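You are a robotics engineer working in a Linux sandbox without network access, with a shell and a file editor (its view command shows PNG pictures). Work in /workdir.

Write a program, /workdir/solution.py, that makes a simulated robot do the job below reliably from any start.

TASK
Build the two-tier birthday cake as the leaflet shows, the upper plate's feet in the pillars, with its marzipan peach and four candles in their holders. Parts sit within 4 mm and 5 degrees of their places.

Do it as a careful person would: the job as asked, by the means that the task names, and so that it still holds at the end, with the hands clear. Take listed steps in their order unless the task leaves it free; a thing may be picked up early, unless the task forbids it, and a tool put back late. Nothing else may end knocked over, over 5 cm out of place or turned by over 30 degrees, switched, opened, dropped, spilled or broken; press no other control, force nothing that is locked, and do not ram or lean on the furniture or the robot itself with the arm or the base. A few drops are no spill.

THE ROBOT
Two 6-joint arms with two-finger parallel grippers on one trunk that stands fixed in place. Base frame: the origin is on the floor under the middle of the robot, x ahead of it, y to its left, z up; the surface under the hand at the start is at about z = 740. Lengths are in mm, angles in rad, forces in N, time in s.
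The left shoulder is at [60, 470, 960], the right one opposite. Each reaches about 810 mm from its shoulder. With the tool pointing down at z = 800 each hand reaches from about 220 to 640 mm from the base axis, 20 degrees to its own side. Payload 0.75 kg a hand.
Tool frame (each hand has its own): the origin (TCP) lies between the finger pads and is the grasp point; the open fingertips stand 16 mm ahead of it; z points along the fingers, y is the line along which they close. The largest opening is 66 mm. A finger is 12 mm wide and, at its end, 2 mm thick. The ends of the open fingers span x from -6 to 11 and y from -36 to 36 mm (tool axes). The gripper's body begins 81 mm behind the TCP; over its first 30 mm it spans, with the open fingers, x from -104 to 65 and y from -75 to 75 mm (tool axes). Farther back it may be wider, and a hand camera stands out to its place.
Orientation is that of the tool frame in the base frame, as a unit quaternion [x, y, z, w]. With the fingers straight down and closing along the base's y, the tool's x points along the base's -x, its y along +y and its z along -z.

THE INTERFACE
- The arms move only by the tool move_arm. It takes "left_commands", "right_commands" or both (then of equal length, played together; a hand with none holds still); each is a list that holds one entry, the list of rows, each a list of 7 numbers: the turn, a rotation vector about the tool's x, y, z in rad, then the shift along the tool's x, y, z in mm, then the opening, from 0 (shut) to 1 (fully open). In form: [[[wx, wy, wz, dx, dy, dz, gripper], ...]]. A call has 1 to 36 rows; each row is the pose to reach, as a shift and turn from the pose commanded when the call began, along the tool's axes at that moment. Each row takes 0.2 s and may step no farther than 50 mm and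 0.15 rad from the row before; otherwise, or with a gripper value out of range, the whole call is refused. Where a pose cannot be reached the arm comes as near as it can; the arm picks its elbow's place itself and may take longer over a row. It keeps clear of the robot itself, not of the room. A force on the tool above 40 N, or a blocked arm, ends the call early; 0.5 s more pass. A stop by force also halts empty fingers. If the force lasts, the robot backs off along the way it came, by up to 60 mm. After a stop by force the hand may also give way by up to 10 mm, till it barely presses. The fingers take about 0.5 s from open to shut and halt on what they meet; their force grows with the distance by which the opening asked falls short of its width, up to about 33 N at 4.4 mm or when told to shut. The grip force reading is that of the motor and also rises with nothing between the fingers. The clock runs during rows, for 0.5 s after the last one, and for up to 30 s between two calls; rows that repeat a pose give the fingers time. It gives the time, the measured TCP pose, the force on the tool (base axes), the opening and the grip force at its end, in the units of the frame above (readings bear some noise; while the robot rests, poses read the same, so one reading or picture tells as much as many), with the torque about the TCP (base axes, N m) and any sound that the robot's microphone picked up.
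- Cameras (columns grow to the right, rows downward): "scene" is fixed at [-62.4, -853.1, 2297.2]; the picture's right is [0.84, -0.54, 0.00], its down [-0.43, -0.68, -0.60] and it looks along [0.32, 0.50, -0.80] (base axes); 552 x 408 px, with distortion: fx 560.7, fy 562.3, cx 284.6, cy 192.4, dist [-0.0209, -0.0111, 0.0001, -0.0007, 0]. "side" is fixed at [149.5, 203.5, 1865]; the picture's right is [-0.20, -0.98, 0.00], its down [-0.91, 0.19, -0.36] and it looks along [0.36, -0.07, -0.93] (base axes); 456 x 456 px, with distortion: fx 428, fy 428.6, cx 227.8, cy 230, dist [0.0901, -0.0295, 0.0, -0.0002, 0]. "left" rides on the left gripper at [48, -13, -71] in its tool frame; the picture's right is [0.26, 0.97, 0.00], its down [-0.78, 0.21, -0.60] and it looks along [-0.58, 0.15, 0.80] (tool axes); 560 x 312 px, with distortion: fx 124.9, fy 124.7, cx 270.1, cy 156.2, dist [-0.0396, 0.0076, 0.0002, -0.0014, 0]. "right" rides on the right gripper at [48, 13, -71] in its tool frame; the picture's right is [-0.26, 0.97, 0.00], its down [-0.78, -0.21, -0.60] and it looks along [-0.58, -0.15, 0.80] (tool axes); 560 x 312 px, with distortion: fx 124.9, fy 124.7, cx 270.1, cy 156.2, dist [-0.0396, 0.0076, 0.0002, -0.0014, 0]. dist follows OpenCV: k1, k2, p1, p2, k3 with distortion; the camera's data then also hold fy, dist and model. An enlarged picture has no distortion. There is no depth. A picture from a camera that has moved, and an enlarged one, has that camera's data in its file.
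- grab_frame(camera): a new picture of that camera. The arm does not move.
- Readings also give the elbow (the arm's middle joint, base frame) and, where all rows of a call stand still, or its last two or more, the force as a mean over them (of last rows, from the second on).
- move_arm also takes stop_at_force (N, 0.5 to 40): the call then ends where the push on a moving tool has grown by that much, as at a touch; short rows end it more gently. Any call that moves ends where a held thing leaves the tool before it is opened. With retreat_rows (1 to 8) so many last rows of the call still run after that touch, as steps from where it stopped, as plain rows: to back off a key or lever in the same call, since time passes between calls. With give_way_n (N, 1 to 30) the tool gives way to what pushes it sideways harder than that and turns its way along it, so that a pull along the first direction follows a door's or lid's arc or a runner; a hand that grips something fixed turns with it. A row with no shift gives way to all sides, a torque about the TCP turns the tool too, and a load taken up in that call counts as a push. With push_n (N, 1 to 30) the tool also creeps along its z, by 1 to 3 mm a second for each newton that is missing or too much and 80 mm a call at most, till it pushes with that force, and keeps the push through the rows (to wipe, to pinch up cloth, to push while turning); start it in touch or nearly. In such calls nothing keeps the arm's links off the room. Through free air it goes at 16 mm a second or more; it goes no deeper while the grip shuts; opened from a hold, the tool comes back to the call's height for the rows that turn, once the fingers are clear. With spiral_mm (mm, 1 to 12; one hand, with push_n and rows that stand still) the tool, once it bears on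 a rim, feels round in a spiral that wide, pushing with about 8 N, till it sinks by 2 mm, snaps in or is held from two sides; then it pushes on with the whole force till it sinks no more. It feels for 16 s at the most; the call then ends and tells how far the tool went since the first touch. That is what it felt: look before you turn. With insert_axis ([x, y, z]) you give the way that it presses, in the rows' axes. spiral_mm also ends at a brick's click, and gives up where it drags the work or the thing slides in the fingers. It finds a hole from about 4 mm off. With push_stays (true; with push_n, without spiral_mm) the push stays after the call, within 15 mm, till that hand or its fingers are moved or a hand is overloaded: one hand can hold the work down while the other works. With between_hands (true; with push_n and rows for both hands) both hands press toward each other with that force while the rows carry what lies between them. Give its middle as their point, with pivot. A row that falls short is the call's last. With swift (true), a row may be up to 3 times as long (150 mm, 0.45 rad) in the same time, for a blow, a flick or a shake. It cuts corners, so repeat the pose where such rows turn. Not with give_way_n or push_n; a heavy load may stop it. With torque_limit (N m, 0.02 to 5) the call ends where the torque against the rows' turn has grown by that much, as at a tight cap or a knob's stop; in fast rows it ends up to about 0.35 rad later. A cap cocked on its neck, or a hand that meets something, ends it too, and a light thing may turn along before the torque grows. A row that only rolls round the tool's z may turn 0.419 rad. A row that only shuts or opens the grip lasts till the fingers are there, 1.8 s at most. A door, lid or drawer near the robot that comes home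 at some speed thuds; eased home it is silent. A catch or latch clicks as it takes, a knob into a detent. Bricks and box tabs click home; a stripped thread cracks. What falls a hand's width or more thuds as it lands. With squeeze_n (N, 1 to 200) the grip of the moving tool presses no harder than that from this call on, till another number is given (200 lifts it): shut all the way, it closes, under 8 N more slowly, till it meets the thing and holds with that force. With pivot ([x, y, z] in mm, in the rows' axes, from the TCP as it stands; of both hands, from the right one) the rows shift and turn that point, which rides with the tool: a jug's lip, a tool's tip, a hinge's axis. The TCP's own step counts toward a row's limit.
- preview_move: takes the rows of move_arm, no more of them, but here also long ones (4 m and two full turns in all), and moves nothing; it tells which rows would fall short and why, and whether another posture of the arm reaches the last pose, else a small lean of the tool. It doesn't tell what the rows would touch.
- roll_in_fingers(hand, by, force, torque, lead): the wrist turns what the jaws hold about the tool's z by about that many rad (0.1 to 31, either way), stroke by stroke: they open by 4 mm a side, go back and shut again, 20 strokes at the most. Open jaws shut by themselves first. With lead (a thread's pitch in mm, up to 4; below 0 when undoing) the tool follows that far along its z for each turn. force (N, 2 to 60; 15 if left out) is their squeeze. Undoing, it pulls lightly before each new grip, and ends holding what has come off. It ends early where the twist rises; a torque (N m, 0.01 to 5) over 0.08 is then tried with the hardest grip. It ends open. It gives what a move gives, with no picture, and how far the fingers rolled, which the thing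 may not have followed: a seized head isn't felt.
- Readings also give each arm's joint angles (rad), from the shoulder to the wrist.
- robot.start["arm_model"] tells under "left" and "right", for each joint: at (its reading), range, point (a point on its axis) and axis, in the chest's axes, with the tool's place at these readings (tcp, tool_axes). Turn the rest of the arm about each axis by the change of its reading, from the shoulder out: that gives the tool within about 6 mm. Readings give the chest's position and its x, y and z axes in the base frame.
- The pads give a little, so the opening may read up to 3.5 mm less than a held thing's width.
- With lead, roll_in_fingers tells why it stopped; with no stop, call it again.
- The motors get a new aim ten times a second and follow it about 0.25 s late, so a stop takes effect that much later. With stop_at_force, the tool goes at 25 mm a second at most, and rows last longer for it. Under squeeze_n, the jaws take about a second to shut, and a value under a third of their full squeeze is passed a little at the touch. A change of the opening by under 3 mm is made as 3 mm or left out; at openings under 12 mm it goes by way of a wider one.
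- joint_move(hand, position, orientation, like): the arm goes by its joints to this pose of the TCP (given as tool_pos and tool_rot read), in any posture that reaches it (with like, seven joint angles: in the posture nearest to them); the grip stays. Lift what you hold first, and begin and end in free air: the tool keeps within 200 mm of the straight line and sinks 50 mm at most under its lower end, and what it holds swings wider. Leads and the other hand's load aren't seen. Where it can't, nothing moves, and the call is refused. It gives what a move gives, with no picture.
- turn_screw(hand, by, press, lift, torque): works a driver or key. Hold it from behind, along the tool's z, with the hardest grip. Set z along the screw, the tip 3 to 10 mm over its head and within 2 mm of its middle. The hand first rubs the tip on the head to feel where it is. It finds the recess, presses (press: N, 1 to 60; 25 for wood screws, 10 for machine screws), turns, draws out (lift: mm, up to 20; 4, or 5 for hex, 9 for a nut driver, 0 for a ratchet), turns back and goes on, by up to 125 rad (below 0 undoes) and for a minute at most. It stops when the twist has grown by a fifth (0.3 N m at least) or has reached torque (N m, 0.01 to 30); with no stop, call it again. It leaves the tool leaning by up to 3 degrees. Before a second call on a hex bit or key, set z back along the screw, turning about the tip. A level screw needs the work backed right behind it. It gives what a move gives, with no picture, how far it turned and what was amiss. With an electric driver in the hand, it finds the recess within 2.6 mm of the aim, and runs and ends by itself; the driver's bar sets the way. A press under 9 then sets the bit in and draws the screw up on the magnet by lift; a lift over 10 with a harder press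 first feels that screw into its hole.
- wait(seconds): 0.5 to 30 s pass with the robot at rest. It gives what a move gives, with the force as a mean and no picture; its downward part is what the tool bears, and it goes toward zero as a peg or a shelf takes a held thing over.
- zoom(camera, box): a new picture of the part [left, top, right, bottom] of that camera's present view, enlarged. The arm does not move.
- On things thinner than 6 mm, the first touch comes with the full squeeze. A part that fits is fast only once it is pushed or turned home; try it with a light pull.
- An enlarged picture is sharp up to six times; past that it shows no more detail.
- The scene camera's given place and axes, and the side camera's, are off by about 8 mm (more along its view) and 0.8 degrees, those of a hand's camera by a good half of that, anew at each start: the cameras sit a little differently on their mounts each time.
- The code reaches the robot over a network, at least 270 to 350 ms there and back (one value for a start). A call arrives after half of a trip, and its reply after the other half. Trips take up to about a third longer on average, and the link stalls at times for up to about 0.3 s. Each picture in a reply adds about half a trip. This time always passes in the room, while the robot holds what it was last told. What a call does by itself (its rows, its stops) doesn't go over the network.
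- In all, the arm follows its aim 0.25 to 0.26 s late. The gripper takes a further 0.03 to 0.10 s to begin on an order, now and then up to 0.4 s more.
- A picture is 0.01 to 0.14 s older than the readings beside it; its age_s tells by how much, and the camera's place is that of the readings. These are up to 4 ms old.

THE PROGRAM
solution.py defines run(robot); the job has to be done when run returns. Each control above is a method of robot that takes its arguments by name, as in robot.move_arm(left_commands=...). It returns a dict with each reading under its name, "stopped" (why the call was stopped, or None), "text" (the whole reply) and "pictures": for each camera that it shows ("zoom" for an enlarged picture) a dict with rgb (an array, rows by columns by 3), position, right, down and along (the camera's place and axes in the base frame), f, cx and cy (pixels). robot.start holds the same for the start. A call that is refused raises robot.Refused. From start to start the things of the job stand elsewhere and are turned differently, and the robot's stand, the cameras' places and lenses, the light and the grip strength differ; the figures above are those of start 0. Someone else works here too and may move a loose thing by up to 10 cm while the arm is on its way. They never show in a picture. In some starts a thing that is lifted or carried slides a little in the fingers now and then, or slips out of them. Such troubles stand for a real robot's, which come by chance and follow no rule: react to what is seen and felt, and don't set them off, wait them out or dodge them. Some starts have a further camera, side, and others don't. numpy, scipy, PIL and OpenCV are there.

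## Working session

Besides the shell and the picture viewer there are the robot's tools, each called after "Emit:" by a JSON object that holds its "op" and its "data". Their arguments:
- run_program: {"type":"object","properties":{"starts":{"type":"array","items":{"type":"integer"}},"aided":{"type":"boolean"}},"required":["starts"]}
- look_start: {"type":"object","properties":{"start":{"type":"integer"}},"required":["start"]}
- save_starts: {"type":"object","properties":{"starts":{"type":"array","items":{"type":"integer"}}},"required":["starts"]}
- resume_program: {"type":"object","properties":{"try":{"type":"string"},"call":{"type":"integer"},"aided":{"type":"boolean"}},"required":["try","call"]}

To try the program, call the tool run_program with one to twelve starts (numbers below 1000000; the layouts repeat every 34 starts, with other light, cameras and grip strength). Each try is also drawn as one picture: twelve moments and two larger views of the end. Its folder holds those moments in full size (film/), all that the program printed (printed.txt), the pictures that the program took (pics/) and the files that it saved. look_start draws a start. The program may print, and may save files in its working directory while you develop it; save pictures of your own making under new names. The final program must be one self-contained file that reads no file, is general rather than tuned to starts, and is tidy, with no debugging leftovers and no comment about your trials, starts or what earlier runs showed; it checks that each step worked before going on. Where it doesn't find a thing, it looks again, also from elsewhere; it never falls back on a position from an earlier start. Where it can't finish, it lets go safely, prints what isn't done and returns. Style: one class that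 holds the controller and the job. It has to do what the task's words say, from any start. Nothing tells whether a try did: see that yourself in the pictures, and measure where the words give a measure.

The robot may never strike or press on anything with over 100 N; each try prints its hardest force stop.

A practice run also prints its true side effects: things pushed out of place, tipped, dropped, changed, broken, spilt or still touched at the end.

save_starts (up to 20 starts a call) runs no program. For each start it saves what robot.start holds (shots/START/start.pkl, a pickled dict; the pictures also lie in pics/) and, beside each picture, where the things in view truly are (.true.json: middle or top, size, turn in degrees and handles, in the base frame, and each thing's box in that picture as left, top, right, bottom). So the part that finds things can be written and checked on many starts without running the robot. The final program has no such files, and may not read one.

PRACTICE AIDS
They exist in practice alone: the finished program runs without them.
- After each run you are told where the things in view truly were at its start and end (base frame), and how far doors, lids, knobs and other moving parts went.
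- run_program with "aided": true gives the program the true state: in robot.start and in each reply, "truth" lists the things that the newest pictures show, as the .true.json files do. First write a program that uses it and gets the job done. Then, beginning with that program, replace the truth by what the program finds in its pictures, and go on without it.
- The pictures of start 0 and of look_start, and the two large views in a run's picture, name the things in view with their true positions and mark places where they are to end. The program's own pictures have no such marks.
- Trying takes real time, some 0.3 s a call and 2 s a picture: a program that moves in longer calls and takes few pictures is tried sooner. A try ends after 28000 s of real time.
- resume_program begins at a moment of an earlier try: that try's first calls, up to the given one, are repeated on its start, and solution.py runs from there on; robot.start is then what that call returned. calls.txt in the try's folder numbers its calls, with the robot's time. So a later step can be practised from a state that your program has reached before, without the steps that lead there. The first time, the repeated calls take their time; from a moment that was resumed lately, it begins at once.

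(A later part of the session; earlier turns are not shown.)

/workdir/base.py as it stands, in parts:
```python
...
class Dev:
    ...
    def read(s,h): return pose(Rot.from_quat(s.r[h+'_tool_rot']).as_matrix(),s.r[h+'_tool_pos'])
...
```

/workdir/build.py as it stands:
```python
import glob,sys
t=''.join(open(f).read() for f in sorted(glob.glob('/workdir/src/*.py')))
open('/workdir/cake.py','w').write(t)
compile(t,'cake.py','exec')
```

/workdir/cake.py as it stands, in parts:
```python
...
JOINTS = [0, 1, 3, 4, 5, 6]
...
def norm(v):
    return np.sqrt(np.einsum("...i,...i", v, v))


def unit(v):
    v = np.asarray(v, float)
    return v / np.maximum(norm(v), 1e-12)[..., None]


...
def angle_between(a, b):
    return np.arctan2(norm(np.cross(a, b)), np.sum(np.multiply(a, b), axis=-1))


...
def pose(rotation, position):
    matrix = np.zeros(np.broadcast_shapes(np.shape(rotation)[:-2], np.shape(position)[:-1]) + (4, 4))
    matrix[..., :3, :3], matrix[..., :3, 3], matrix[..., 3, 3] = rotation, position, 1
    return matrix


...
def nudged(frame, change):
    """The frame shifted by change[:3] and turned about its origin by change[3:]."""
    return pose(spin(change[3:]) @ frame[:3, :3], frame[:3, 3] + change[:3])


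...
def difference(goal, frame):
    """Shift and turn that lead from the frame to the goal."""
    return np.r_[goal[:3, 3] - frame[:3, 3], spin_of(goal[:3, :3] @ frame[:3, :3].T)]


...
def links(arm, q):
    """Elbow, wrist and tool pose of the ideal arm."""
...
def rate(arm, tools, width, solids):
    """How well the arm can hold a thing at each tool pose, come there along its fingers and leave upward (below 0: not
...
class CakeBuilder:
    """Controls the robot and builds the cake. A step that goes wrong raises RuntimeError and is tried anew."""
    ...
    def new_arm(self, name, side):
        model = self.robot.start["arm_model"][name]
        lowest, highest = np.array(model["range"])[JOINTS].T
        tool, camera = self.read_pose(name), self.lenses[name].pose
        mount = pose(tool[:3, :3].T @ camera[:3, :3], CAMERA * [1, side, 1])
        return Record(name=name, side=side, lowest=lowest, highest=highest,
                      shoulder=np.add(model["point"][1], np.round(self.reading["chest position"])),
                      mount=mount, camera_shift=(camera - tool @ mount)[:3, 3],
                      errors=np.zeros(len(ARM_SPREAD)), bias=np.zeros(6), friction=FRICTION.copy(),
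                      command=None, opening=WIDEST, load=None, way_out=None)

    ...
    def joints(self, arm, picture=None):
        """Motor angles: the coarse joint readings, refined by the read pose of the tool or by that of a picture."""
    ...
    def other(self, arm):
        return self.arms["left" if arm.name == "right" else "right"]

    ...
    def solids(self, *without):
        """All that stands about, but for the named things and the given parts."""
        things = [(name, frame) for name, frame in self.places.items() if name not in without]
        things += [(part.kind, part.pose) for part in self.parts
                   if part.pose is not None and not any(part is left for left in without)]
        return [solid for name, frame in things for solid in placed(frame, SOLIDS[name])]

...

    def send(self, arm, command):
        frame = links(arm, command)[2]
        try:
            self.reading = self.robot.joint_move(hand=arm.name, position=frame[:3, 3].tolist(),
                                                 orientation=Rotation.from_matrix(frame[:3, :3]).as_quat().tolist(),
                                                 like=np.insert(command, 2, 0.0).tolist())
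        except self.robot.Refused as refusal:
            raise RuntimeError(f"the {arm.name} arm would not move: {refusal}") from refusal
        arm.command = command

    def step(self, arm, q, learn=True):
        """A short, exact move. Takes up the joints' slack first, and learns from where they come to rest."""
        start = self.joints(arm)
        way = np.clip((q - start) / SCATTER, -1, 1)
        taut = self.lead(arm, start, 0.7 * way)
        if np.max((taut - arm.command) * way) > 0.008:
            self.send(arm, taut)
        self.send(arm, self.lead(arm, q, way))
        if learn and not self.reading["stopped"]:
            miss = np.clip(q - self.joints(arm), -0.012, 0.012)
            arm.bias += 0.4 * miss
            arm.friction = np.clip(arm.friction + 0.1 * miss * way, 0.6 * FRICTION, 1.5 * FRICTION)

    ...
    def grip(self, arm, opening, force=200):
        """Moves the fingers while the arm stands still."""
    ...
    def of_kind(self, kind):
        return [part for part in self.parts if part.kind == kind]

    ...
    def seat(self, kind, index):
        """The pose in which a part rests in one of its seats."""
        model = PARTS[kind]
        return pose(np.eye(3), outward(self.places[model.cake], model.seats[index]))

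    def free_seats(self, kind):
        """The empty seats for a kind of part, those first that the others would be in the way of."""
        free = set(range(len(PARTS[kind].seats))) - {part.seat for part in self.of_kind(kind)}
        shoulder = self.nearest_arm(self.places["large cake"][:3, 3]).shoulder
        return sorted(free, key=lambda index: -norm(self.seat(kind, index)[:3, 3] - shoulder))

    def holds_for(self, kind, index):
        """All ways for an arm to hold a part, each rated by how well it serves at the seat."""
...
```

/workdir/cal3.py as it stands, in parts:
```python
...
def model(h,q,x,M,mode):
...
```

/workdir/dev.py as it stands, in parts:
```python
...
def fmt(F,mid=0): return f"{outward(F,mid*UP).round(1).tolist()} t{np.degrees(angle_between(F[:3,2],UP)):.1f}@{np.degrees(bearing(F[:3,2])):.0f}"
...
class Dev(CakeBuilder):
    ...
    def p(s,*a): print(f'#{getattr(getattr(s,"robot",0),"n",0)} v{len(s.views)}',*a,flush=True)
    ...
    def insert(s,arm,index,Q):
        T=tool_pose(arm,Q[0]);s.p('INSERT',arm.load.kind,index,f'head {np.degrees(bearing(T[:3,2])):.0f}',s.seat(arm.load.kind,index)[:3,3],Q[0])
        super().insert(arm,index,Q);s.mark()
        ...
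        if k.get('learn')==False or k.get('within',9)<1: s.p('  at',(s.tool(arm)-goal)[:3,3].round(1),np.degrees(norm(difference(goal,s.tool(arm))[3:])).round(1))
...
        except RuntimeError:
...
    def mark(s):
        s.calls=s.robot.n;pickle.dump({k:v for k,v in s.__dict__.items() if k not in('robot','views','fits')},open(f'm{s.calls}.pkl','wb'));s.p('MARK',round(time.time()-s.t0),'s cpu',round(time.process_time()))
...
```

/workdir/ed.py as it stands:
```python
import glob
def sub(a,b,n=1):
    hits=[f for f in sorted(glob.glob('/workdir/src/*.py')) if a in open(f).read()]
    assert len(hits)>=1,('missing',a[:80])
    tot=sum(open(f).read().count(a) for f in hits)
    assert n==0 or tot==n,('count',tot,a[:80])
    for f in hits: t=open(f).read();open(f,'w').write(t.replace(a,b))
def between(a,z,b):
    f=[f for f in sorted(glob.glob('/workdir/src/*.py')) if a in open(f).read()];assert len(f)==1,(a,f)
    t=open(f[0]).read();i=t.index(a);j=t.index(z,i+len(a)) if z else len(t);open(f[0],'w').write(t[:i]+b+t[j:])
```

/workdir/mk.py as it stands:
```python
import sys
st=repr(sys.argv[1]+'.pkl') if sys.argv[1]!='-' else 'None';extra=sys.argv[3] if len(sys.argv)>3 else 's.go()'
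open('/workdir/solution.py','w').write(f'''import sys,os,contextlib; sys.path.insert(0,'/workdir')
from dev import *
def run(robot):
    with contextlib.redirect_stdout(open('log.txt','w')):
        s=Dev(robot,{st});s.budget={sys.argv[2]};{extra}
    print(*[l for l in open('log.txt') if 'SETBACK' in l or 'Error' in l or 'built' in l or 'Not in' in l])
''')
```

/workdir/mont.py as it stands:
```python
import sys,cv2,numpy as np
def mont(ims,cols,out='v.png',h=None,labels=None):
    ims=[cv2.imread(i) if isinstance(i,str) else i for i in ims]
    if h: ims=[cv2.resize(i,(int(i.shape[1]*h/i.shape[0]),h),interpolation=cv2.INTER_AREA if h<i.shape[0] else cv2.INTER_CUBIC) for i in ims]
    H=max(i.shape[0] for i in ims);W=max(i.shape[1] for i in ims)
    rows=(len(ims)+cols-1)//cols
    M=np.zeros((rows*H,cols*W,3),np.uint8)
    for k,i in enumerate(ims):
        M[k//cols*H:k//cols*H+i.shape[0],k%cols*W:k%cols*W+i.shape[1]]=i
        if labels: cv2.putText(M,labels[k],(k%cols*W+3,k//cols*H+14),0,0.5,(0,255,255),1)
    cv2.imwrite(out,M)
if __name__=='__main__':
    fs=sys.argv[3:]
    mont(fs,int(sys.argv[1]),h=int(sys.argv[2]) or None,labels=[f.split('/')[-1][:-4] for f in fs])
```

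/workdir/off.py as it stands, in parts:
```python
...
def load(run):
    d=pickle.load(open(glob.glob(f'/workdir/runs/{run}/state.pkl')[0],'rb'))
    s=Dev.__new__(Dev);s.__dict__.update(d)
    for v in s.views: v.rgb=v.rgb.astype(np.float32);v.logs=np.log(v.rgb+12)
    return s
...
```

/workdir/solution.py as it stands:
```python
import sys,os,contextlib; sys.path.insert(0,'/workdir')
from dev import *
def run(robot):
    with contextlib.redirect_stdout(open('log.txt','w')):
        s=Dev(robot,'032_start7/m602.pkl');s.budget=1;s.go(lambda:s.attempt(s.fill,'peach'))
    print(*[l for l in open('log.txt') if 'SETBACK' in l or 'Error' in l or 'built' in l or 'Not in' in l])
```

```bash
cd /workdir; python3 - <<'E'
t=open('dev.py').read()
t=t.replace("    def mark(s):","""    def send(s,arm,c):
        try: super().send(arm,c)
        except RuntimeError:
            q=s.joints(arm);P=links(arm,np.linspace(q,c,21))[2][:,:3,3];u=unit(P[-1]-P[0])
            s.p('REFUSED',arm.name,q,'->',c,P[0],P[-1],'sink',round(min(P[0,2],P[-1,2])-P[:,2].min()),'off',round(norm(np.cross(P-P[0],u)).max()),'other',s.joints(s.other(arm)));raise
    def mark(s):""")
open('dev.py','w').write(t)
E
python3 build.py; python3 mk.py 032_start7/m602 1 "s.go(lambda:s.attempt(s.fill,'peach'))"
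```

```text
(no output)
```

Emit:
{"op": "resume_program", "data": {"try": "032_start7", "call": 602}}

```text
start 7: the program ran to its end; ended at 759 s after 21 calls; force stops 0; side effects: pc peach is still touched; picture: runs/033_start7/film.png
truly, at the start (base frame, mm): cake pillar middle [520.0, 250.0, 803.0], turned -88.0 degrees; cake pillar middle [521.0, 200.0, 803.0], turned -88.0 degrees; cake pillar middle [570.0, 252.0, 803.0], turned -88.0 degrees; cake pillar middle [571.0, 202.0, 803.0], turned -88.0 degrees; small cake middle [629.0, 400.0, 804.0], turned -128.0 degrees; candle holder middle [434.0, -16.0, 748.0], turned 12.0 degrees; birthday candle middle [625.0, -156.0, 776.0], turned -106.0 degrees; candle holder middle [404.0, -103.0, 748.0], turned -66.0 degrees; birthday candle middle [612.0, -199.0, 776.0], turned -106.0 degrees; candle holder middle [559.0, -119.0, 763.0], turned -50.0 degrees; birthday candle middle [599.0, -242.0, 776.0], turned -106.0 degrees; candle holder middle [575.0, -428.0, 748.0], turned 132.0 degrees; birthday candle middle [587.0, -286.0, 776.0], turned -106.0 degrees; marzipan peach middle [468.0, -389.0, 749.0], turned 12.0 degrees; pillar block middle [546.0, 226.0, 760.0], turned -88.0 degrees; large cake middle [579.0, 30.0, 781.0], turned -90.0 degrees
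truly, at the end (base frame, mm): cake pillar middle [537.0, 73.0, 815.0], turned -91.0 degrees; cake pillar middle [622.0, -13.0, 815.0], turned -154.0 degrees; cake pillar middle [536.0, -13.0, 815.0], turned -81.0 degrees; cake pillar middle [621.0, 73.0, 815.0], turned -120.0 degrees; small cake middle [579.0, 29.0, 891.0], turned -180.0 degrees; candle holder middle [434.0, -16.0, 748.0], turned 12.0 degrees; birthday candle middle [625.0, -156.0, 776.0], turned -106.0 degrees; candle holder middle [404.0, -103.0, 748.0], turned -66.0 degrees; birthday candle middle [612.0, -199.0, 776.0], turned -106.0 degrees; candle holder middle [559.0, -119.0, 763.0], turned -50.0 degrees; birthday candle middle [599.0, -242.0, 776.0], turned -106.0 degrees; candle holder middle [575.0, -428.0, 748.0], turned 132.0 degrees; birthday candle middle [587.0, -286.0, 776.0], turned -106.0 degrees; marzipan peach middle [632.0, -273.0, 885.0], turned -16.0 degrees; candle block middle [576.0, -233.0, 753.0], turned -106.0 degrees; birthday cake leaflet middle [827.0, -242.0, 873.0], turned -93.0 degrees
#623 v1 SETBACK the right arm would not move: it found no way there; nothing moved ['insert', 'travel', 'send']
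```

```bash
cd /workdir; cat runs/033_start7/log.txt | cut -c1-330
```

```text
#602 v0 PICK peach right [470.8, -380.7, 753.2] t72.9@106 worth 4.59 w26.0 slope 77 inpart 25 head -25 camup False
#611 v1  f0 pick peach [471.0, -380.4, 751.7] t72.9@106 [0.83] d [ 0.2  0.2 -1.5]
#615 v1   at [-0.4 -0.2  0.1] 0.3
#621 v1  gap 24.4 3.8
#621 v1 INSERT peach 0 head 66 [583.5   30.3  920.04] [ 0.64  0.85  1.01 -1.97 -0.5   1.83]
#623 v1 REFUSED right [ 0.41  0.52  1.63 -0.88  0.23 -0.15] -> [ 0.53  0.65  1.27 -1.52 -0.17  0.95] [ 623.27 -263.97  895.98] [644.79 -90.82 994.02] sink 0 off 19 other [ 0.24 -0.5   2.17 -0.    1.02  0.03]
#623 v1 SETBACK the right arm would not move: it found no way there; nothing moved ['insert', 'travel', 'send']
#623 v1 MARK 24 s cpu 1
```

```bash
cd /workdir; cat > solution.py <<'E'
import sys; sys.path.insert(0,'/workdir')
from dev import *
def run(robot):
    s=Dev(robot,'033_start7/m623.pkl');a=s.arms['right'];q0=a.command.copy();g=np.array([ 0.53,0.65,1.27,-1.52,-0.17,0.95]);print(q0)
    def T(n,c,back=True):
        try:
            CakeBuilder.send(s,a,c);print(n,'ok',c,s.joints(a))
        except RuntimeError as e: print(n,'NO',c,e);return
        if back:
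            try: CakeBuilder.send(s,a,q0)
            except RuntimeError as e: print(' back NO',e)
    T('same',g)
    for f in (.2,.4,.58,.8): T(f,q0+f*(g-q0))
    T('arm only',np.r_[g[:3],q0[3:]])
    T('wrist only',np.r_[q0[:3],g[3:]])
    T('j5 +',np.r_[g[:4],0.25,g[5]])
    T('j5 -.4',np.r_[g[:4],-0.4,g[5]])
    T('j6 same',np.r_[g[:5],q0[5]])
E
```

```text
(no output)
```

Emit:
{"op": "resume_program", "data": {"try": "033_start7", "call": 623}}

```text
refused: call: 1 to 622 in that try
```

Emit:
{"op": "resume_program", "data": {"try": "033_start7", "call": 622}}

```text
start 7: the program ran to its end; ended at 775 s after 15 calls; force stops 0; side effects: pc peach is still touched; picture: runs/034_start7/film.png
truly, at the start (base frame, mm): cake pillar middle [520.0, 250.0, 803.0], turned -88.0 degrees; cake pillar middle [521.0, 200.0, 803.0], turned -88.0 degrees; cake pillar middle [570.0, 252.0, 803.0], turned -88.0 degrees; cake pillar middle [571.0, 202.0, 803.0], turned -88.0 degrees; small cake middle [629.0, 400.0, 804.0], turned -128.0 degrees; candle holder middle [434.0, -16.0, 748.0], turned 12.0 degrees; birthday candle middle [625.0, -156.0, 776.0], turned -106.0 degrees; candle holder middle [404.0, -103.0, 748.0], turned -66.0 degrees; birthday candle middle [612.0, -199.0, 776.0], turned -106.0 degrees; candle holder middle [559.0, -119.0, 763.0], turned -50.0 degrees; birthday candle middle [599.0, -242.0, 776.0], turned -106.0 degrees; candle holder middle [575.0, -428.0, 748.0], turned 132.0 degrees; birthday candle middle [587.0, -286.0, 776.0], turned -106.0 degrees; marzipan peach middle [468.0, -389.0, 749.0], turned 12.0 degrees; pillar block middle [546.0, 226.0, 760.0], turned -88.0 degrees; large cake middle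 [579.0, 30.0, 781.0], turned -90.0 degrees
truly, at the end (base frame, mm): cake pillar middle [537.0, 73.0, 815.0], turned -91.0 degrees; cake pillar middle [536.0, -13.0, 815.0], turned -81.0 degrees; small cake middle [579.0, 29.0, 891.0], turned -180.0 degrees; candle holder middle [434.0, -16.0, 748.0], turned 12.0 degrees; candle holder middle [404.0, -103.0, 748.0], turned -66.0 degrees; birthday candle middle [612.0, -199.0, 776.0], turned -106.0 degrees; candle holder middle [559.0, -119.0, 763.0], turned -50.0 degrees; birthday candle middle [599.0, -242.0, 776.0], turned -106.0 degrees; candle holder middle [575.0, -428.0, 748.0], turned 132.0 degrees; birthday candle middle [587.0, -286.0, 776.0], turned -106.0 degrees; marzipan peach middle [632.0, -269.0, 865.0], turned -18.0 degrees; candle block middle [576.0, -233.0, 753.0], turned -106.0 degrees; birthday cake leaflet middle [827.0, -242.0, 873.0], turned -93.0 degrees; large cake middle [579.0, 30.0, 781.0], turned -90.0 degrees; pillar block middle [546.0, 226.0, 760.0], turned -88.0 degrees; wooden riser middle [631.0, 399.0, 763.0], turned -128.0 degrees
[ 0.41  0.51  1.62 -0.88  0.22 -0.15]
same NO [ 0.53  0.65  1.27 -1.52 -0.17  0.95] the right arm would not move: it found no way there; nothing moved
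0.2 ok [ 0.44  0.54  1.55 -1.01  0.14  0.07] [ 0.43  0.55  1.56 -1.01  0.15  0.07]
0.4 ok [ 0.46  0.57  1.48 -1.14  0.07  0.29] [ 0.45  0.57  1.49 -1.05  0.07  0.2 ]
0.58 ok [ 0.48  0.59  1.42 -1.25 -0.    0.49] [ 0.48  0.6   1.43 -1.01  0.    0.23]
0.8 NO [ 0.51  0.62  1.34 -1.39 -0.09  0.73] the right arm would not move: it found no way there; nothing moved
arm only ok [ 0.53  0.65  1.27 -0.88  0.22 -0.15] [ 0.53  0.65  1.29 -0.87  0.22 -0.16]
wrist only NO [ 0.41  0.51  1.62 -1.52 -0.17  0.95] the right arm would not move: it found no way there; nothing moved
j5 + ok [ 0.53  0.65  1.27 -1.52  0.25  0.95] [ 0.53  0.66  1.29 -1.5   0.25  0.93]
j5 -.4 NO [ 0.53  0.65  1.27 -1.52 -0.4   0.95] the right arm would not move: it found no way there; nothing moved
j6 same NO [ 0.53  0.65  1.27 -1.52 -0.17 -0.15] the right arm would not move: it found no way there; nothing moved
```

```bash
cd /workdir; cat > solution.py <<'E'
import sys; sys.path.insert(0,'/workdir')
from dev import *
def run(robot):
    s=Dev(robot,'033_start7/m623.pkl');a=s.arms['right'];q0=a.command.copy();g=np.array([ 0.53,0.65,1.27,-1.52,-0.17,0.95]);print(q0)
    def T(n,c,back=True):
        try:
            CakeBuilder.send(s,a,c);print(n,'ok',c,s.joints(a))
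        except RuntimeError as e: print(n,'NO',c);return
        if back:
            try: CakeBuilder.send(s,a,q0)
            except RuntimeError as e: print(' back NO',e)
    q0=np.r_[.3,.2,1.5,q0[3:]];T('up',q0,False)
    for j4 in (-.88,0.,.88):
        q0[3]=j4;q0[5]=-j4;T('set',q0,False)
        for j5 in (-.05,-.2,-.6): T('cross',np.r_[q0[:4],j5,q0[5]])
    q0=np.array([0.41,0.51,1.62,-0.88,0.22,-0.15]);T('home',q0,False)
    T('cross',np.r_[q0[:4],-.2,q0[5]])
    s.grip(a,66)
    T('empty same',g)
E
```

```text
(no output)
```

Emit:
{"op": "resume_program", "data": {"try": "033_start7", "call": 622}}

```text
start 7: the program ran to its end; ended at 806 s after 28 calls; force stops 0; side effects: none; picture: runs/035_start7/film.png
truly, at the start (base frame, mm): cake pillar middle [520.0, 250.0, 803.0], turned -88.0 degrees; cake pillar middle [521.0, 200.0, 803.0], turned -88.0 degrees; cake pillar middle [570.0, 252.0, 803.0], turned -88.0 degrees; cake pillar middle [571.0, 202.0, 803.0], turned -88.0 degrees; small cake middle [629.0, 400.0, 804.0], turned -128.0 degrees; candle holder middle [434.0, -16.0, 748.0], turned 12.0 degrees; birthday candle middle [625.0, -156.0, 776.0], turned -106.0 degrees; candle holder middle [404.0, -103.0, 748.0], turned -66.0 degrees; birthday candle middle [612.0, -199.0, 776.0], turned -106.0 degrees; candle holder middle [559.0, -119.0, 763.0], turned -50.0 degrees; birthday candle middle [599.0, -242.0, 776.0], turned -106.0 degrees; candle holder middle [575.0, -428.0, 748.0], turned 132.0 degrees; birthday candle middle [587.0, -286.0, 776.0], turned -106.0 degrees; marzipan peach middle [468.0, -389.0, 749.0], turned 12.0 degrees; pillar block middle [546.0, 226.0, 760.0], turned -88.0 degrees;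 large cake middle [579.0, 30.0, 781.0], turned -90.0 degrees
truly, at the end (base frame, mm): cake pillar middle [537.0, 73.0, 815.0], turned -91.0 degrees; cake pillar middle [622.0, -13.0, 815.0], turned -154.0 degrees; cake pillar middle [536.0, -13.0, 815.0], turned -81.0 degrees; cake pillar middle [621.0, 73.0, 815.0], turned -120.0 degrees; small cake middle [579.0, 29.0, 891.0], turned -180.0 degrees; candle holder middle [434.0, -16.0, 748.0], turned 12.0 degrees; candle holder middle [404.0, -103.0, 748.0], turned -66.0 degrees; birthday candle middle [612.0, -199.0, 776.0], turned -106.0 degrees; candle holder middle [559.0, -119.0, 763.0], turned -50.0 degrees; birthday candle middle [599.0, -242.0, 776.0], turned -106.0 degrees; candle holder middle [575.0, -428.0, 748.0], turned 132.0 degrees; birthday candle middle [587.0, -286.0, 776.0], turned -106.0 degrees; marzipan peach middle [634.0, -269.0, 755.0], turned 125.0 degrees; candle block middle [576.0, -233.0, 753.0], turned -106.0 degrees; birthday cake leaflet middle [827.0, -242.0, 873.0], turned -93.0 degrees; large cake middle [579.0, 30.0, 781.0], turned -90.0 degrees
[ 0.41  0.51  1.62 -0.88  0.22 -0.15]
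up ok [ 0.3   0.2   1.5  -0.88  0.22 -0.15] [ 0.3   0.24  1.51 -0.87  0.23 -0.17]
set ok [ 0.3   0.2   1.5  -0.88  0.22  0.88] [ 0.3   0.24  1.51 -0.87  0.23  0.86]
cross ok [ 0.3   0.2   1.5  -0.88 -0.05  0.88] [ 0.3   0.24  1.51 -0.83 -0.04  0.83]
cross ok [ 0.3   0.2   1.5  -0.88 -0.2   0.88] [ 0.3   0.24  1.51 -0.89 -0.19  0.89]
cross ok [ 0.3   0.2   1.5  -0.88 -0.6   0.88] [ 0.3   0.24  1.51 -0.89 -0.59  0.88]
set ok [ 0.3   0.2   1.5   0.    0.22 -0.  ] [ 0.3   0.24  1.51 -0.01  0.23  0.01]
cross ok [ 0.3   0.2   1.5   0.   -0.05 -0.  ] [ 0.3   0.23  1.51  0.01 -0.04 -0.01]
cross ok [ 0.3  0.2  1.5  0.  -0.2 -0. ] [ 0.3   0.23  1.51  0.01 -0.19 -0.  ]
cross ok [ 0.3  0.2  1.5  0.  -0.6 -0. ] [ 0.3   0.23  1.51  0.01 -0.59 -0.01]
set ok [ 0.3   0.2   1.5   0.88  0.22 -0.88] [ 0.3   0.23  1.51  0.86  0.23 -0.86]
cross ok [ 0.3   0.2   1.5   0.88 -0.05 -0.88] [ 0.3   0.23  1.51  0.95 -0.05 -0.94]
cross ok [ 0.3   0.2   1.5   0.88 -0.2  -0.88] [ 0.3   0.23  1.51  0.91 -0.19 -0.91]
cross ok [ 0.3   0.2   1.5   0.88 -0.6  -0.88] [ 0.3   0.23  1.51  0.88 -0.59 -0.88]
home ok [ 0.41  0.51  1.62 -0.88  0.22 -0.15] [ 0.41  0.52  1.62 -0.88  0.22 -0.15]
cross ok [ 0.41  0.51  1.62 -0.88 -0.2  -0.15] [ 0.41  0.52  1.62 -0.9  -0.19 -0.13]
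  #649 SOUND heard: thud
empty same ok [ 0.53  0.65  1.27 -1.52 -0.17  0.95] [ 0.53  0.66  1.28 -1.55 -0.16  0.98]
```

```bash
cd /workdir; cat > solution.py <<'E'
import sys; sys.path.insert(0,'/workdir')
from dev import *
def run(robot):
    s=Dev(robot,'033_start7/m623.pkl');a=s.arms['right'];q0=a.command.copy();g=np.array([ 0.53,0.65,1.27,-1.52,-0.17,0.95]);L=[]
    r=np.random.default_rng(1)
    def T(c):
        f=a.command.copy()
        try: CakeBuilder.send(s,a,c);ok=1
        except RuntimeError as e: ok=0
        L.append((f,c,ok));return ok
    for k in range(6):
        if T(g+r.normal(size=6)*.01*k): T(q0)
    print([l[2] for l in L])
    for k in range(50):
        c=q0+np.r_[r.uniform(0,.12),r.uniform(-.1,0),r.uniform(-.2,0),r.uniform(-.9,.9),r.uniform(-.6,.3),r.uniform(-1.2,1.2)]
        if T(c): T(q0)
    n=len(L);q0=np.r_[.1,.1,1.5,q0[3:]];T(q0)
    for k in range(50):
        c=q0+np.r_[r.uniform(0,.12),r.uniform(-.1,0),r.uniform(-.2,0),r.uniform(-.9,.9),r.uniform(-.6,.3),r.uniform(-1.2,1.2)]
        if T(c): T(q0)
    pickle.dump(L,open('L.pkl','wb'));print(n,len(L),[i for i,l in enumerate(L) if not l[2]])
E
```

```text
(no output)
```

Emit:
{"op": "resume_program", "data": {"try": "033_start7", "call": 622}}

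```text
start 7: the program ran to its end; ended at 986 s after 171 calls; force stops 0; side effects: pc peach is still touched; pc peach does not stay where it was left; picture: runs/036_start7/film.png
truly, at the start (base frame, mm): cake pillar middle [520.0, 250.0, 803.0], turned -88.0 degrees; cake pillar middle [521.0, 200.0, 803.0], turned -88.0 degrees; cake pillar middle [570.0, 252.0, 803.0], turned -88.0 degrees; cake pillar middle [571.0, 202.0, 803.0], turned -88.0 degrees; small cake middle [629.0, 400.0, 804.0], turned -128.0 degrees; candle holder middle [434.0, -16.0, 748.0], turned 12.0 degrees; birthday candle middle [625.0, -156.0, 776.0], turned -106.0 degrees; candle holder middle [404.0, -103.0, 748.0], turned -66.0 degrees; birthday candle middle [612.0, -199.0, 776.0], turned -106.0 degrees; candle holder middle [559.0, -119.0, 763.0], turned -50.0 degrees; birthday candle middle [599.0, -242.0, 776.0], turned -106.0 degrees; candle holder middle [575.0, -428.0, 748.0], turned 132.0 degrees; birthday candle middle [587.0, -286.0, 776.0], turned -106.0 degrees; marzipan peach middle [468.0, -389.0, 749.0], turned 12.0 degrees; pillar block middle [546.0, 226.0, 760.0], turned -88.0 degrees; large cake middle [579.0, 30.0, 781.0], turned -90.0 degrees
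truly, at the end (base frame, mm): cake pillar middle [537.0, 73.0, 815.0], turned -91.0 degrees; cake pillar middle [622.0, -13.0, 815.0], turned -154.0 degrees; cake pillar middle [536.0, -13.0, 815.0], turned -81.0 degrees; small cake middle [579.0, 29.0, 891.0], turned -180.0 degrees; candle holder middle [434.0, -16.0, 748.0], turned 12.0 degrees; birthday candle middle [625.0, -156.0, 776.0], turned -106.0 degrees; candle holder middle [404.0, -103.0, 748.0], turned -66.0 degrees; birthday candle middle [612.0, -199.0, 776.0], turned -106.0 degrees; candle holder middle [559.0, -119.0, 763.0], turned -50.0 degrees; birthday candle middle [599.0, -242.0, 776.0], turned -106.0 degrees; candle holder middle [575.0, -428.0, 748.0], turned 132.0 degrees; birthday candle middle [587.0, -286.0, 776.0], turned -106.0 degrees; marzipan peach middle [655.0, -456.0, 1198.0], turned -67.0 degrees; pillar block middle [546.0, 226.0, 760.0], turned -88.0 degrees; wooden riser middle [631.0, 399.0, 763.0], turned -128.0 degrees
[0, 0, 0, 0, 0, 0]
78 171 [0, 1, 2, 3, 4, 5, 10, 13, 18, 21, 22, 23, 28, 33, 34, 35, 42, 43, 46, 47, 48, 51, 52, 55, 56, 57, 58, 59, 60, 61, 68, 69, 74, 75, 85, 94, 101, 102, 127, 152, 161, 166]
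```

```bash
cd /workdir; cat > t1.py <<'E'
from off import *
s=load('033_start7');a=s.arms['right'];L=pickle.load(open('runs/036_start7/L.pkl','rb'))
rows=[]
for i,(f,c,ok) in enumerate(L):
    T=links(a,np.linspace(f,c,21))[2];up=T[:,2,:3]
    tilt=np.degrees(angle_between(up[0],up));rot=np.degrees(norm(difference(T[-1],T[0])[3:]))
    zs=np.degrees(angle_between(T[0,:3,2],T[-1,:3,2]))
    rows.append((tilt[-1],tilt.max(),rot,zs,ok,i))
for r in sorted(rows)[::1]:
    if r[0]>15 or not r[4]: print(np.round(r,0).astype(int),end=' ')
E
python3 t1.py
```

```text
[ 18  18  18  12   1 140] [ 18  18  18  12   1 141] [18 18 20 16  1 92] [18 18 20 16  1 93] [18 18 18 18  1 70] [18 18 18 18  1 71] [18 18 24 23  1 90] [18 18 24 23  1 91] [19 19 26 25  1 40] [19 19 26 25  1 41] [19 19 20 19  1 24] [19 19 20 19  1 25] [20 20 24 23  0 13] [ 20  20  32  27   0 166] [ 20  20  28  25   1 113] [ 20  20  28  25   1 114] [21 21 21 14  1 14] [21 21 21 14  1 15] [22 22 32 21  0 60] [22 22 34  7  1 31] [22 22 34  7  1 32] [22 22 28  4  1  6] [22 22 28  4  1  7] [ 24  24  29  27   1 111] [ 24  24  29  27   1 112] [ 25  25  31  30   1 150] [ 25  25  31  30   1 151] [ 25  25  30  30   1 115] [ 25  25  30  30   1 116] [ 26  26  26   5   1 167] [ 26  26  26   5   1 168] [26 26 47 35  0 33] [27 27 28 22  0 43] [28 28 29 26  1 19] [28 28 29 26  1 20] [ 29  29  30   2   1 169] [ 29  29  30   2   1 170] [ 30  30  37  37   1 138] [ 30  30  37  37   1 139] [30 30 35 33  1 78] [ 31  31  35  32   1 107] [ 31  31  35  32   1 108] [31 31 37 37  0 57] [31 31 37 36  0 55] [32 32 44 32  0 48] [32 32 46  8  1 72] [32 32 46  8  1 73] [ 33  33  35  24   1 105] [ 33  33  35  24   1 106] [34 34 35 17  1 99] [ 34  34  35  17   1 100] [34 34 35 19  1 26] [34 34 35 19  1 27] [35 35 35 30  1 66] [35 35 35 30  1 67] [36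 36 46 35  0 94] [37 37 41 25  1 95] [37 37 41 25  1 96] [38 38 47  4  1  8] [38 38 47  4  1  9] [38 38 51  9  1 64] [38 38 51  9  1 65] [38 38 40 33  0  0] [38 38 40 32  0  1] [39 39 39 30  0  3] [39 39 40 33  0  2] [40 40 45 43  1 62] [40 40 45 43  1 63] [40 40 41 32  0  4] [ 40  40  48  36   1 130] [ 40  40  48  36   1 131] [40 40 61 12  1 53] [40 40 61 12  1 54] [ 41  41  43  27   1 148] [ 41  41  43  27   1 149] [41 41 44 37  0 59] [42 42 61 28  0 56] [42 42 43 14  1 81] [42 42 43 14  1 82] [45 45 50 18  1 29] [45 45 50 18  1 30] [ 45  45  52  37   1 109] [ 45  45  52  37   1 110] [46 46 50 26  1 83] [46 46 50 26  1 84] [ 46  46  48  23   1 121] [ 46  46  48  23   1 122] [46 46 48 39  0  5] [46 46 52 11  1 38] [46 46 52 11  1 39] [46 46 65 11  1 49] [46 46 65 11  1 50] [46 46 66 25  0 28] [47 47 63  2  1 16] [47 47 63  2  1 17] [ 49  49  54  31   1 157] [ 49  49  54  31   1 158] [ 50  50  56  26   0 161] [51 51 57 14  0 69] [51 51 60 40  0 85] [ 51  51  51   5   1 134] [ 51  51  51   5   1 135] [52 52 52  9  1 88] [52 52 52  9  1 89] [52 52 69 22  0 46] [52 52 85 31  0 68] [ 53  53  53  12   1 125] [ 53  53  53  12   1 126] [ 53  53  54  16   1 103] [ 53  53  54  16   1 104] [ 54  54  56  24   1 159] [ 54  54  56  24   1 160] [ 56  56  58   7   1 162] [ 56  56  58   7   1 163] [56 56 56 45  0 74] [56 56 84 34  0 75] [ 56  56  59  41   0 101] [ 58  58  60  24   1 153] [ 58  58  60  24   1 154] [59 59 59 35  0 61] [ 61  61  67  41   1 164] [ 61  61  67  41   1 165] [62 62 67 20  0 22] [ 63  63  67  33   1 146] [ 63  63  67  33   1 147] [63 63 76 11  0 10] [ 63  63  63  14   1 142] [ 63  63  63  14   1 143] [64 64 98 35  0 58] [65 65 93 34  0 52] [65 65 81 25  0 21] [65 65 66 13  1 97] [65 65 66 13  1 98] [ 67  67  67   3   1 119] [ 67  67  67   3   1 120] [67 67 80 12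  0 47] [68 68 82 14  0 35] [ 69  69  72  34   0 102] [71 71 72 35  0 34] [74 74 82 21  0 51] [74 74 74 10  1 79] [74 74 74 10  1 80] [75 75 77 33  0 23] [ 75  75  75  15   1 132] [ 75  75  75  15   1 133] [ 75  75  77  11   1 155] [ 75  75  77  11   1 156] [ 76  76  76  16   1 117] [ 76  76  76  16   1 118] [77 77 79 35  0 18] [ 80  80  83  32   0 152] [82 82 87 30  0 42] [ 82  82  84  30   0 127] [ 85  85  85  18   1 123] [ 85  85  85  18   1 124] [ 89  89  89  21   1 128] [ 89  89  89  21   1 129] 
```

```bash
cd /workdir; cat > t1.py <<'E'
from off import *
s=load('033_start7');a=s.arms['right'];L=pickle.load(open('runs/036_start7/L.pkl','rb'))
X=[];Y=[]
for i,(f,c,ok) in enumerate(L):
    T=links(a,np.linspace(f,c,21))[2];up=T[:,2,:3];d=difference(T[-1],T[0])
    S=np.array([nudged(T[0],d*k/20) for k in range(21)])
    dev=np.array([difference(t,u) for t,u in zip(T,S)])
    t0=angle_between(up[0],up);t1=angle_between(up[-1],up)
    n=unit(np.cross(up[0],up[-1]))
    X.append(dict(slerp=np.degrees(norm(dev[:,3:]).max()),pos=norm(dev[:,:3]).max(),updev=np.degrees(angle_between(up,S[:,2,:3]).max()),excess=np.degrees((t0+t1).max()-t0[-1]),offarc=np.degrees(np.abs(up@n).max()),j5=c[4],dj5=c[4]-f[4],dj4=c[3]-f[3],dj6=c[5]-f[5],j4=c[3],x=T[-1,0,3],y=T[-1,1,3],z=T[-1,2,3],sink=min(T[0,2,3],T[-1,2,3])-T[:,2,3].min()));Y.append(ok)
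Y=np.array(Y,bool)
for k in X[0]:
    v=np.array([x[k] for x in X]);print(k,'ok',np.percentile(v[Y],[0,10,50,90,100]).round(2),'no',np.percentile(v[~Y],[0,10,50,90,100]).round(2))
E
python3 t1.py
```

```text
slerp ok [0.19 0.5  1.31 2.89 5.13] no [0.37 1.14 3.09 5.58 6.84]
pos ok [ 0.69  1.92  5.48 12.49 26.74] no [ 2.65  4.5  14.79 22.76 30.98]
updev ok [0.1  0.24 0.91 2.11 3.89] no [0.37 0.76 2.19 4.64 5.14]
excess ok [0.   0.01 0.05 0.38 0.99] no [0.02 0.22 0.7  1.92 3.98]
offarc ok [0.   0.29 0.96 2.6  4.95] no [ 0.72  2.22  3.93  8.03 12.04]
j5 ok [-0.34 -0.06  0.22  0.39  0.51] no [-0.37 -0.34 -0.17  0.13  0.48]
dj5 ok [-0.57 -0.29  0.    0.29  0.57] no [-0.6  -0.57 -0.39 -0.09  0.26]
dj4 ok [-0.84 -0.58  0.    0.58  0.84] no [-0.89 -0.77 -0.28  0.67  0.87]
dj6 ok [-1.15 -0.93  0.    0.93  1.15] no [-1.09 -0.93  0.23  1.12  1.2 ]
j4 ok [-1.71 -1.22 -0.88 -0.49 -0.05] no [-1.78 -1.65 -1.16 -0.21 -0.01]
x ok [587.61 609.44 629.33 643.42 668.87] no [581.09 602.89 629.37 656.19 679.05]
y ok [-485.79 -445.85 -389.74 -232.89 -120.68] no [-383.95 -347.65 -166.03 -109.73  -33.89]
z ok [ 905.22  905.22 1210.01 1326.54 1383.1 ] no [ 962.34  986.92 1025.8  1322.64 1372.18]
sink ok [0. 0. 0. 0. 0.] no [0. 0. 0. 0. 0.]
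```

```bash
cd /workdir; cat >> t1.py <<'E'
print()
import matplotlib
E
cat > t2.py <<'E'
exec(open('t1.py').read().split('Y=np.array')[0])
rows=[(round(x['j5'],2),round(x['dj4'],2),round(x['dj6'],2),round(x['updev'],1),round(x['slerp'],1),round(x['offarc'],1),'OK' if y else 'no',int(i>=78)) for i,(x,y,l) in enumerate(zip(X,Y,L)) if abs(l[1][4]-.22)>.004 and i>4]
for r in sorted(rows): print(*r,end=' | ')
E
python3 t2.py
```

```text
-0.37 0.87 -0.32 2.9 4.2 2.8 no 0 | -0.36 -0.33 0.78 4.4 5.0 2.9 no 0 | -0.36 0.79 -0.92 4.1 6.8 4.0 no 0 | -0.35 0.19 -0.17 1.2 1.5 2.4 no 0 | -0.34 0.0 -0.95 3.9 5.0 0.4 OK 1 | -0.34 -0.0 0.8 3.0 4.1 1.5 no 1 | -0.34 0.2 -0.98 3.6 5.7 0.7 no 1 | -0.33 0.66 0.44 0.4 0.5 3.9 no 1 | -0.3 -0.86 -0.68 1.4 2.0 12.0 no 0 | -0.3 -0.78 -0.55 1.7 2.1 9.7 no 0 | -0.3 -0.25 -0.31 0.4 0.7 2.3 OK 1 | -0.3 -0.15 1.02 4.2 5.1 4.5 no 0 | -0.29 -0.45 -0.06 1.1 1.1 3.4 no 1 | -0.29 -0.06 0.32 1.3 2.1 1.0 OK 0 | -0.26 -0.52 0.01 1.6 1.6 3.4 no 0 | -0.26 -0.4 -1.09 3.2 3.9 8.4 no 0 | -0.26 0.13 0.52 1.3 2.2 2.0 OK 1 | -0.26 0.41 -0.42 1.8 2.9 1.2 OK 1 | -0.25 0.67 0.7 0.8 0.9 3.3 no 1 | -0.24 0.05 1.12 4.0 5.1 6.0 no 0 | -0.23 -0.78 -0.53 0.6 0.8 8.5 no 0 | -0.23 -0.49 -0.37 0.4 0.4 3.3 no 1 | -0.21 -0.01 0.77 2.1 3.1 0.8 OK 1 | -0.2 0.08 1.19 3.8 5.1 7.1 no 0 | -0.2 0.67 -0.95 2.8 5.1 0.6 OK 1 | -0.19 -0.89 0.62 4.1 4.2 4.4 no 1 | -0.19 -0.01 -0.16 0.5 0.6 1.1 OK 1 | -0.19 0.48 0.8 2.1 3.1 5.3 no 0 | -0.18 -0.26 -0.78 2.1 2.9 1.6 OK 1 | -0.18 0.64 -0.8 2.3 4.2 0.1 OK 1 | -0.17 0.77 0.54 0.8 1.2 3.4 no 1 | -0.15 0.51 -1.02 3.3 4.6 1.9 no 0 | -0.14 -0.53 1.14 5.1 6.0 3.7 no 0 | -0.14 -0.43 -0.51 1.0 1.4 4.4 no 0 | -0.12 0.6 -0.68 2.4 3.2 2.2 no 0 | -0.12 0.85 0.6 1.0 1.7 6.9 no 0 | -0.11 -0.17 0.75 2.1 2.6 0.5 OK 1 | -0.1 -0.87 1.2 4.6 4.9 4.1 no 0 | -0.1 0.03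 -0.78 2.0 2.6 0.3 OK 1 | -0.09 -0.22 0.46 1.3 1.8 0.7 OK 0 | -0.07 0.46 -0.88 2.4 3.1 0.9 no 0 | -0.05 -0.34 0.13 0.6 0.7 1.2 OK 1 | -0.05 -0.09 -0.94 2.3 2.9 3.6 no 0 | -0.04 0.08 0.88 1.6 2.6 0.5 OK 1 | -0.03 -0.27 -0.63 0.8 1.9 1.0 OK 1 | -0.03 0.25 -0.28 0.7 0.9 1.1 OK 0 | -0.02 0.4 -0.51 1.2 1.8 0.6 OK 1 | 0.0 -0.43 -0.95 2.1 3.5 7.3 no 0 | 0.0 -0.4 -0.07 0.4 0.6 1.3 OK 1 | 0.01 0.28 0.88 1.7 2.2 5.5 no 0 | 0.03 -0.22 0.94 1.8 2.7 0.3 OK 1 | 0.03 0.3 0.21 0.2 0.5 0.6 OK 0 | 0.05 -0.23 -0.89 1.8 2.6 4.6 no 0 | 0.05 0.68 -0.54 1.3 1.5 1.4 OK 0 | 0.06 -0.63 0.95 1.9 2.1 1.9 OK 0 | 0.07 0.18 -0.21 0.3 0.5 0.3 OK 1 | 0.09 -0.35 -0.57 0.5 1.2 0.9 OK 1 | 0.11 -0.32 -0.24 0.1 0.8 0.5 OK 1 | 0.11 -0.04 -0.69 0.6 1.3 0.4 OK 1 | 0.11 0.35 0.93 1.1 2.0 0.5 OK 1 | 0.13 -0.21 0.29 0.4 0.5 0.2 OK 0 | 0.14 -0.34 1.13 1.3 2.2 3.3 OK 0 | 0.14 -0.14 1.12 1.4 1.9 4.3 no 0 | 0.14 0.4 0.69 1.3 1.4 0.7 OK 1 | 0.15 0.27 -1.04 1.0 1.1 1.5 OK 0 | 0.17 0.05 -1.12 1.3 1.4 3.8 OK 0 | 0.17 0.52 0.87 1.2 1.7 8.1 no 0 | 0.19 -0.58 -0.73 0.2 1.1 1.3 OK 1 | 0.19 0.55 -0.33 0.3 0.3 0.2 OK 0 | 0.23 -0.21 -0.71 0.2 1.1 0.5 OK 1 | 0.28 -0.68 -0.75 0.9 2.0 7.3 no 0 | 0.3 -0.6 -1.0 0.8 4.0 1.2 OK 1 | 0.3 0.02 -0.84 0.2 0.4 2.6 OK 0 | 0.3 0.73 -0.77 0.6 1.3 0.2 OK 1 | 0.31 -0.44 0.47 0.7 0.7 0.6 OK 0 | 0.31 0.84 0.5 2.0 2.3 2.2 OK 1 | 0.33 -0.38 -1.15 0.7 3.5 0.5 OK 1 | 0.35 -0.56 -0.74 0.8 1.5 5.9 no 0 | 0.35 0.23 0.93 0.7 0.9 2.0 OK 1 | 0.36 0.14 -0.68 0.2 0.2 0.5 OK 1 | 0.37 -0.82 1.04 2.1 2.4 1.0 OK 1 | 0.37 -0.74 0.04 1.0 1.9 2.2 OK 1 | 0.37 -0.39 0.59 1.1 1.1 0.4 OK 0 | 0.37 0.42 0.95 1.4 1.5 4.1 OK 1 | 0.38 0.2 -0.67 0.4 0.4 0.5 OK 1 | 0.39 0.25 0.22 0.6 0.9 1.3 OK 0 | 0.41 -0.05 -0.87 0.4 0.6 0.8 OK 1 | 0.42 -0.25 -0.7 0.7 1.3 0.2 OK 1 | 0.44 0.11 0.87 0.6 0.6 1.6 OK 1 | 0.45 0.17 0.46 0.2 0.2 1.3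 OK 0 | 0.45 0.31 0.78 0.7 1.0 4.9 OK 0 | 0.45 0.52 0.41 1.0 1.2 3.8 OK 0 | 0.47 -0.19 -0.72 0.4 1.2 3.0 OK 0 | 0.48 -0.61 -0.83 0.9 2.5 6.9 no 0 | 0.49 -0.78 0.35 2.5 2.7 2.3 OK 0 | 0.49 -0.68 0.46 2.3 2.3 2.4 OK 1 | 0.49 -0.09 1.09 1.7 1.8 2.6 OK 0 | 0.49 0.8 0.35 1.6 2.8 2.5 OK 1 | 0.5 -0.2 0.3 0.9 1.0 0.8 OK 0 | 0.51 0.56 -0.73 0.5 2.6 0.8 OK 1 | 
```

```bash
cd /workdir; python3 - <<'E'
from ed import *
between("    def send(self, arm, command):","    def step(",'''    def send(self, arm, command, splits=3):
        """Commands motor angles. A move that is refused is tried in halves."""
        frame = links(arm, command)[2]
        try:
            self.reading = self.robot.joint_move(hand=arm.name, position=frame[:3, 3].tolist(),
                                                 orientation=Rotation.from_matrix(frame[:3, :3]).as_quat().tolist(),
                                                 like=np.insert(command, 2, 0.0).tolist())
        except self.robot.Refused as refusal:
            if not splits:
                raise RuntimeError(f"the {arm.name} arm would not move: {refusal}") from refusal
            for goal in ((arm.command + command) / 2, command):
                self.send(arm, goal, splits - 1)
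        arm.command = command

''')
sub("command=None, opening","command=np.array(model[\"at\"])[JOINTS], opening")
t=open('dev.py').read()
t=t.replace("def send(s,arm,c):\n        try: super().send(arm,c)","def send(s,arm,c,n=3):\n        if n==2: s.p('  split')\n        try: super().send(arm,c,n)")
open('dev.py','w').write(t)
t=open('off.py').read()
t+='''
def mark(name):
    s=Dev.__new__(Dev);s.__dict__.update(pickle.load(open(f'/workdir/runs/{name}.pkl','rb')));s.views=[];s.fits=[];return s
'''
open('off.py','w').write(t)
E
python3 build.py; cat > t1.py <<'E'
from off import *
s=mark('032_start7/m718')
sl=np.arange(-85,86,10)
print('     ',sl[6:])
def show(tag,v):
    v=v.reshape(-1,2)
    for r in (0,1):
        if v[:,r].max()>=0: print(tag,r,' '.join('  . ' if x<0 else f'{x:4.2f}' for x in v[6:,r]))
for i in s.free_seats('holder'):
    print('seat',i,s.seat('holder',i)[:3,3])
    W=s.holds_for('holder',i)
    for w in W: show(f'{w.arm.name[0]} {w.width:4.1f}',w.at_seat)
for p in s.of_kind('holder'):
    if p.pose is None: continue
    print(fmt(p.pose,6.5))
    for w in W: show(f'{w.arm.name[0]} {w.width:4.1f}',rate(w.arm,p.pose@w.tools,w.width,s.solids('table',p))[0].max(1))
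E
python3 t1.py
```

```text
      [-25 -15  -5   5  15  25  35  45  55  65  75  85]
seat 3 [614.68  30.03 919.87]
l 15.0 0   .    .    .  0.05 0.07 0.08 0.00   .    .    .    .    . 
l 15.0 1   .    .    .    .  0.03 0.08 0.14   .    .    .    .    . 
seat 2 [583.74  -1.03 919.87]
l 15.0 0   .    .    .  0.21 0.25 0.23 0.03   .    .    .    .    . 
l 15.0 1   .    .    .    .  0.26 0.12 0.10   .    .    .    .    . 
r 15.0 0   .  0.07 0.33 0.65 0.94 0.92 0.92 0.91   .    .    .    . 
r 15.0 1   .    .  0.05 0.32 0.68 0.92 0.92 0.95   .    .    .    . 
seat 0 [583.62  60.97 919.87]
l 15.0 0   .  0.07 0.35 0.65 0.94 0.92 0.92 0.95 0.80   .    .    . 
l 15.0 1   .    .  0.12 0.36 0.71 0.92 0.92 0.95 0.88   .    .    . 
seat 1 [552.68  29.91 919.87]
l 15.0 0   .  0.08 0.35 0.68 0.94 0.92 0.92 0.95 0.96   .    .    . 
l 15.0 1   .    .  0.14 0.42 0.72 0.92 0.92 0.95 0.97   .    .    . 
r 15.0 0   .  0.07 0.34 0.65 0.94 0.92 0.92 0.92   .    .    .    . 
r 15.0 1   .    .  0.12 0.34 0.70 0.92 0.92 0.95   .    .    .    . 
[440.7, -25.0, 747.6] t90.1@-79
l 15.0 0 0.94 0.86 0.70   .    .    .    .    .    .    .    .    . 
l 15.0 1 0.91 0.85 0.74   .    .    .    .    .    .    .    .    . 
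l  4.6 0 0.98 0.92 0.81   .    .    .    .    .    .    .    .    . 
l  4.6 1 0.97 0.94 0.83   .    .    .    .    .    .    .    .    . 
r 15.0 0   .  0.79 0.91 0.99 1.00 1.00 1.00 0.96   .    .    .    . 
r 15.0 1   .  0.76 0.89 0.98 1.00 1.00 1.00 0.99 0.89   .    .    . 
r  4.6 0 0.70 0.85 0.95 1.00 1.00 1.00 1.00 1.00   .    .    .    . 
r  4.6 1   .  0.82 0.93 1.00 1.00 1.00 1.00 1.00 0.93   .    .    . 
[400.8, -106.6, 747.2] t90.8@-156
l  4.6 0   .  0.81 0.84 0.83 0.84 0.80 0.72   .    .    .    .    . 
l  4.6 1   .    .  0.15 0.83 0.83 0.82 0.73   .    .    .    .    . 
r 15.0 0 0.82 0.92 1.00 1.00 1.00 1.00 1.00 1.00   .    .    .    . 
r 15.0 1   .  0.84 1.00 1.00 1.00 1.00 1.00 1.00 1.00   .    .    . 
r  4.6 0 0.77 0.93 1.00 1.00 1.00 1.00 1.00 1.00   .    .    .    . 
r  4.6 1   .  0.90 1.00 1.00 1.00 1.00 1.00 1.00 1.00   .    .    . 
[587.3, -421.4, 749.1] t89.0@42
r 15.0 0 1.00 1.00 1.00 1.00 0.92 0.62   .    .    .    .    .    . 
r 15.0 1 1.00 1.00 1.00 1.00 0.96 0.80   .    .    .    .    .    . 
r  4.6 0 1.00 1.00 1.00 1.00 0.98 0.83   .    .    .    .    .    . 
r  4.6 1 1.00 1.00 1.00 1.00 1.00 0.87   .    .    .    .    .    . 
```

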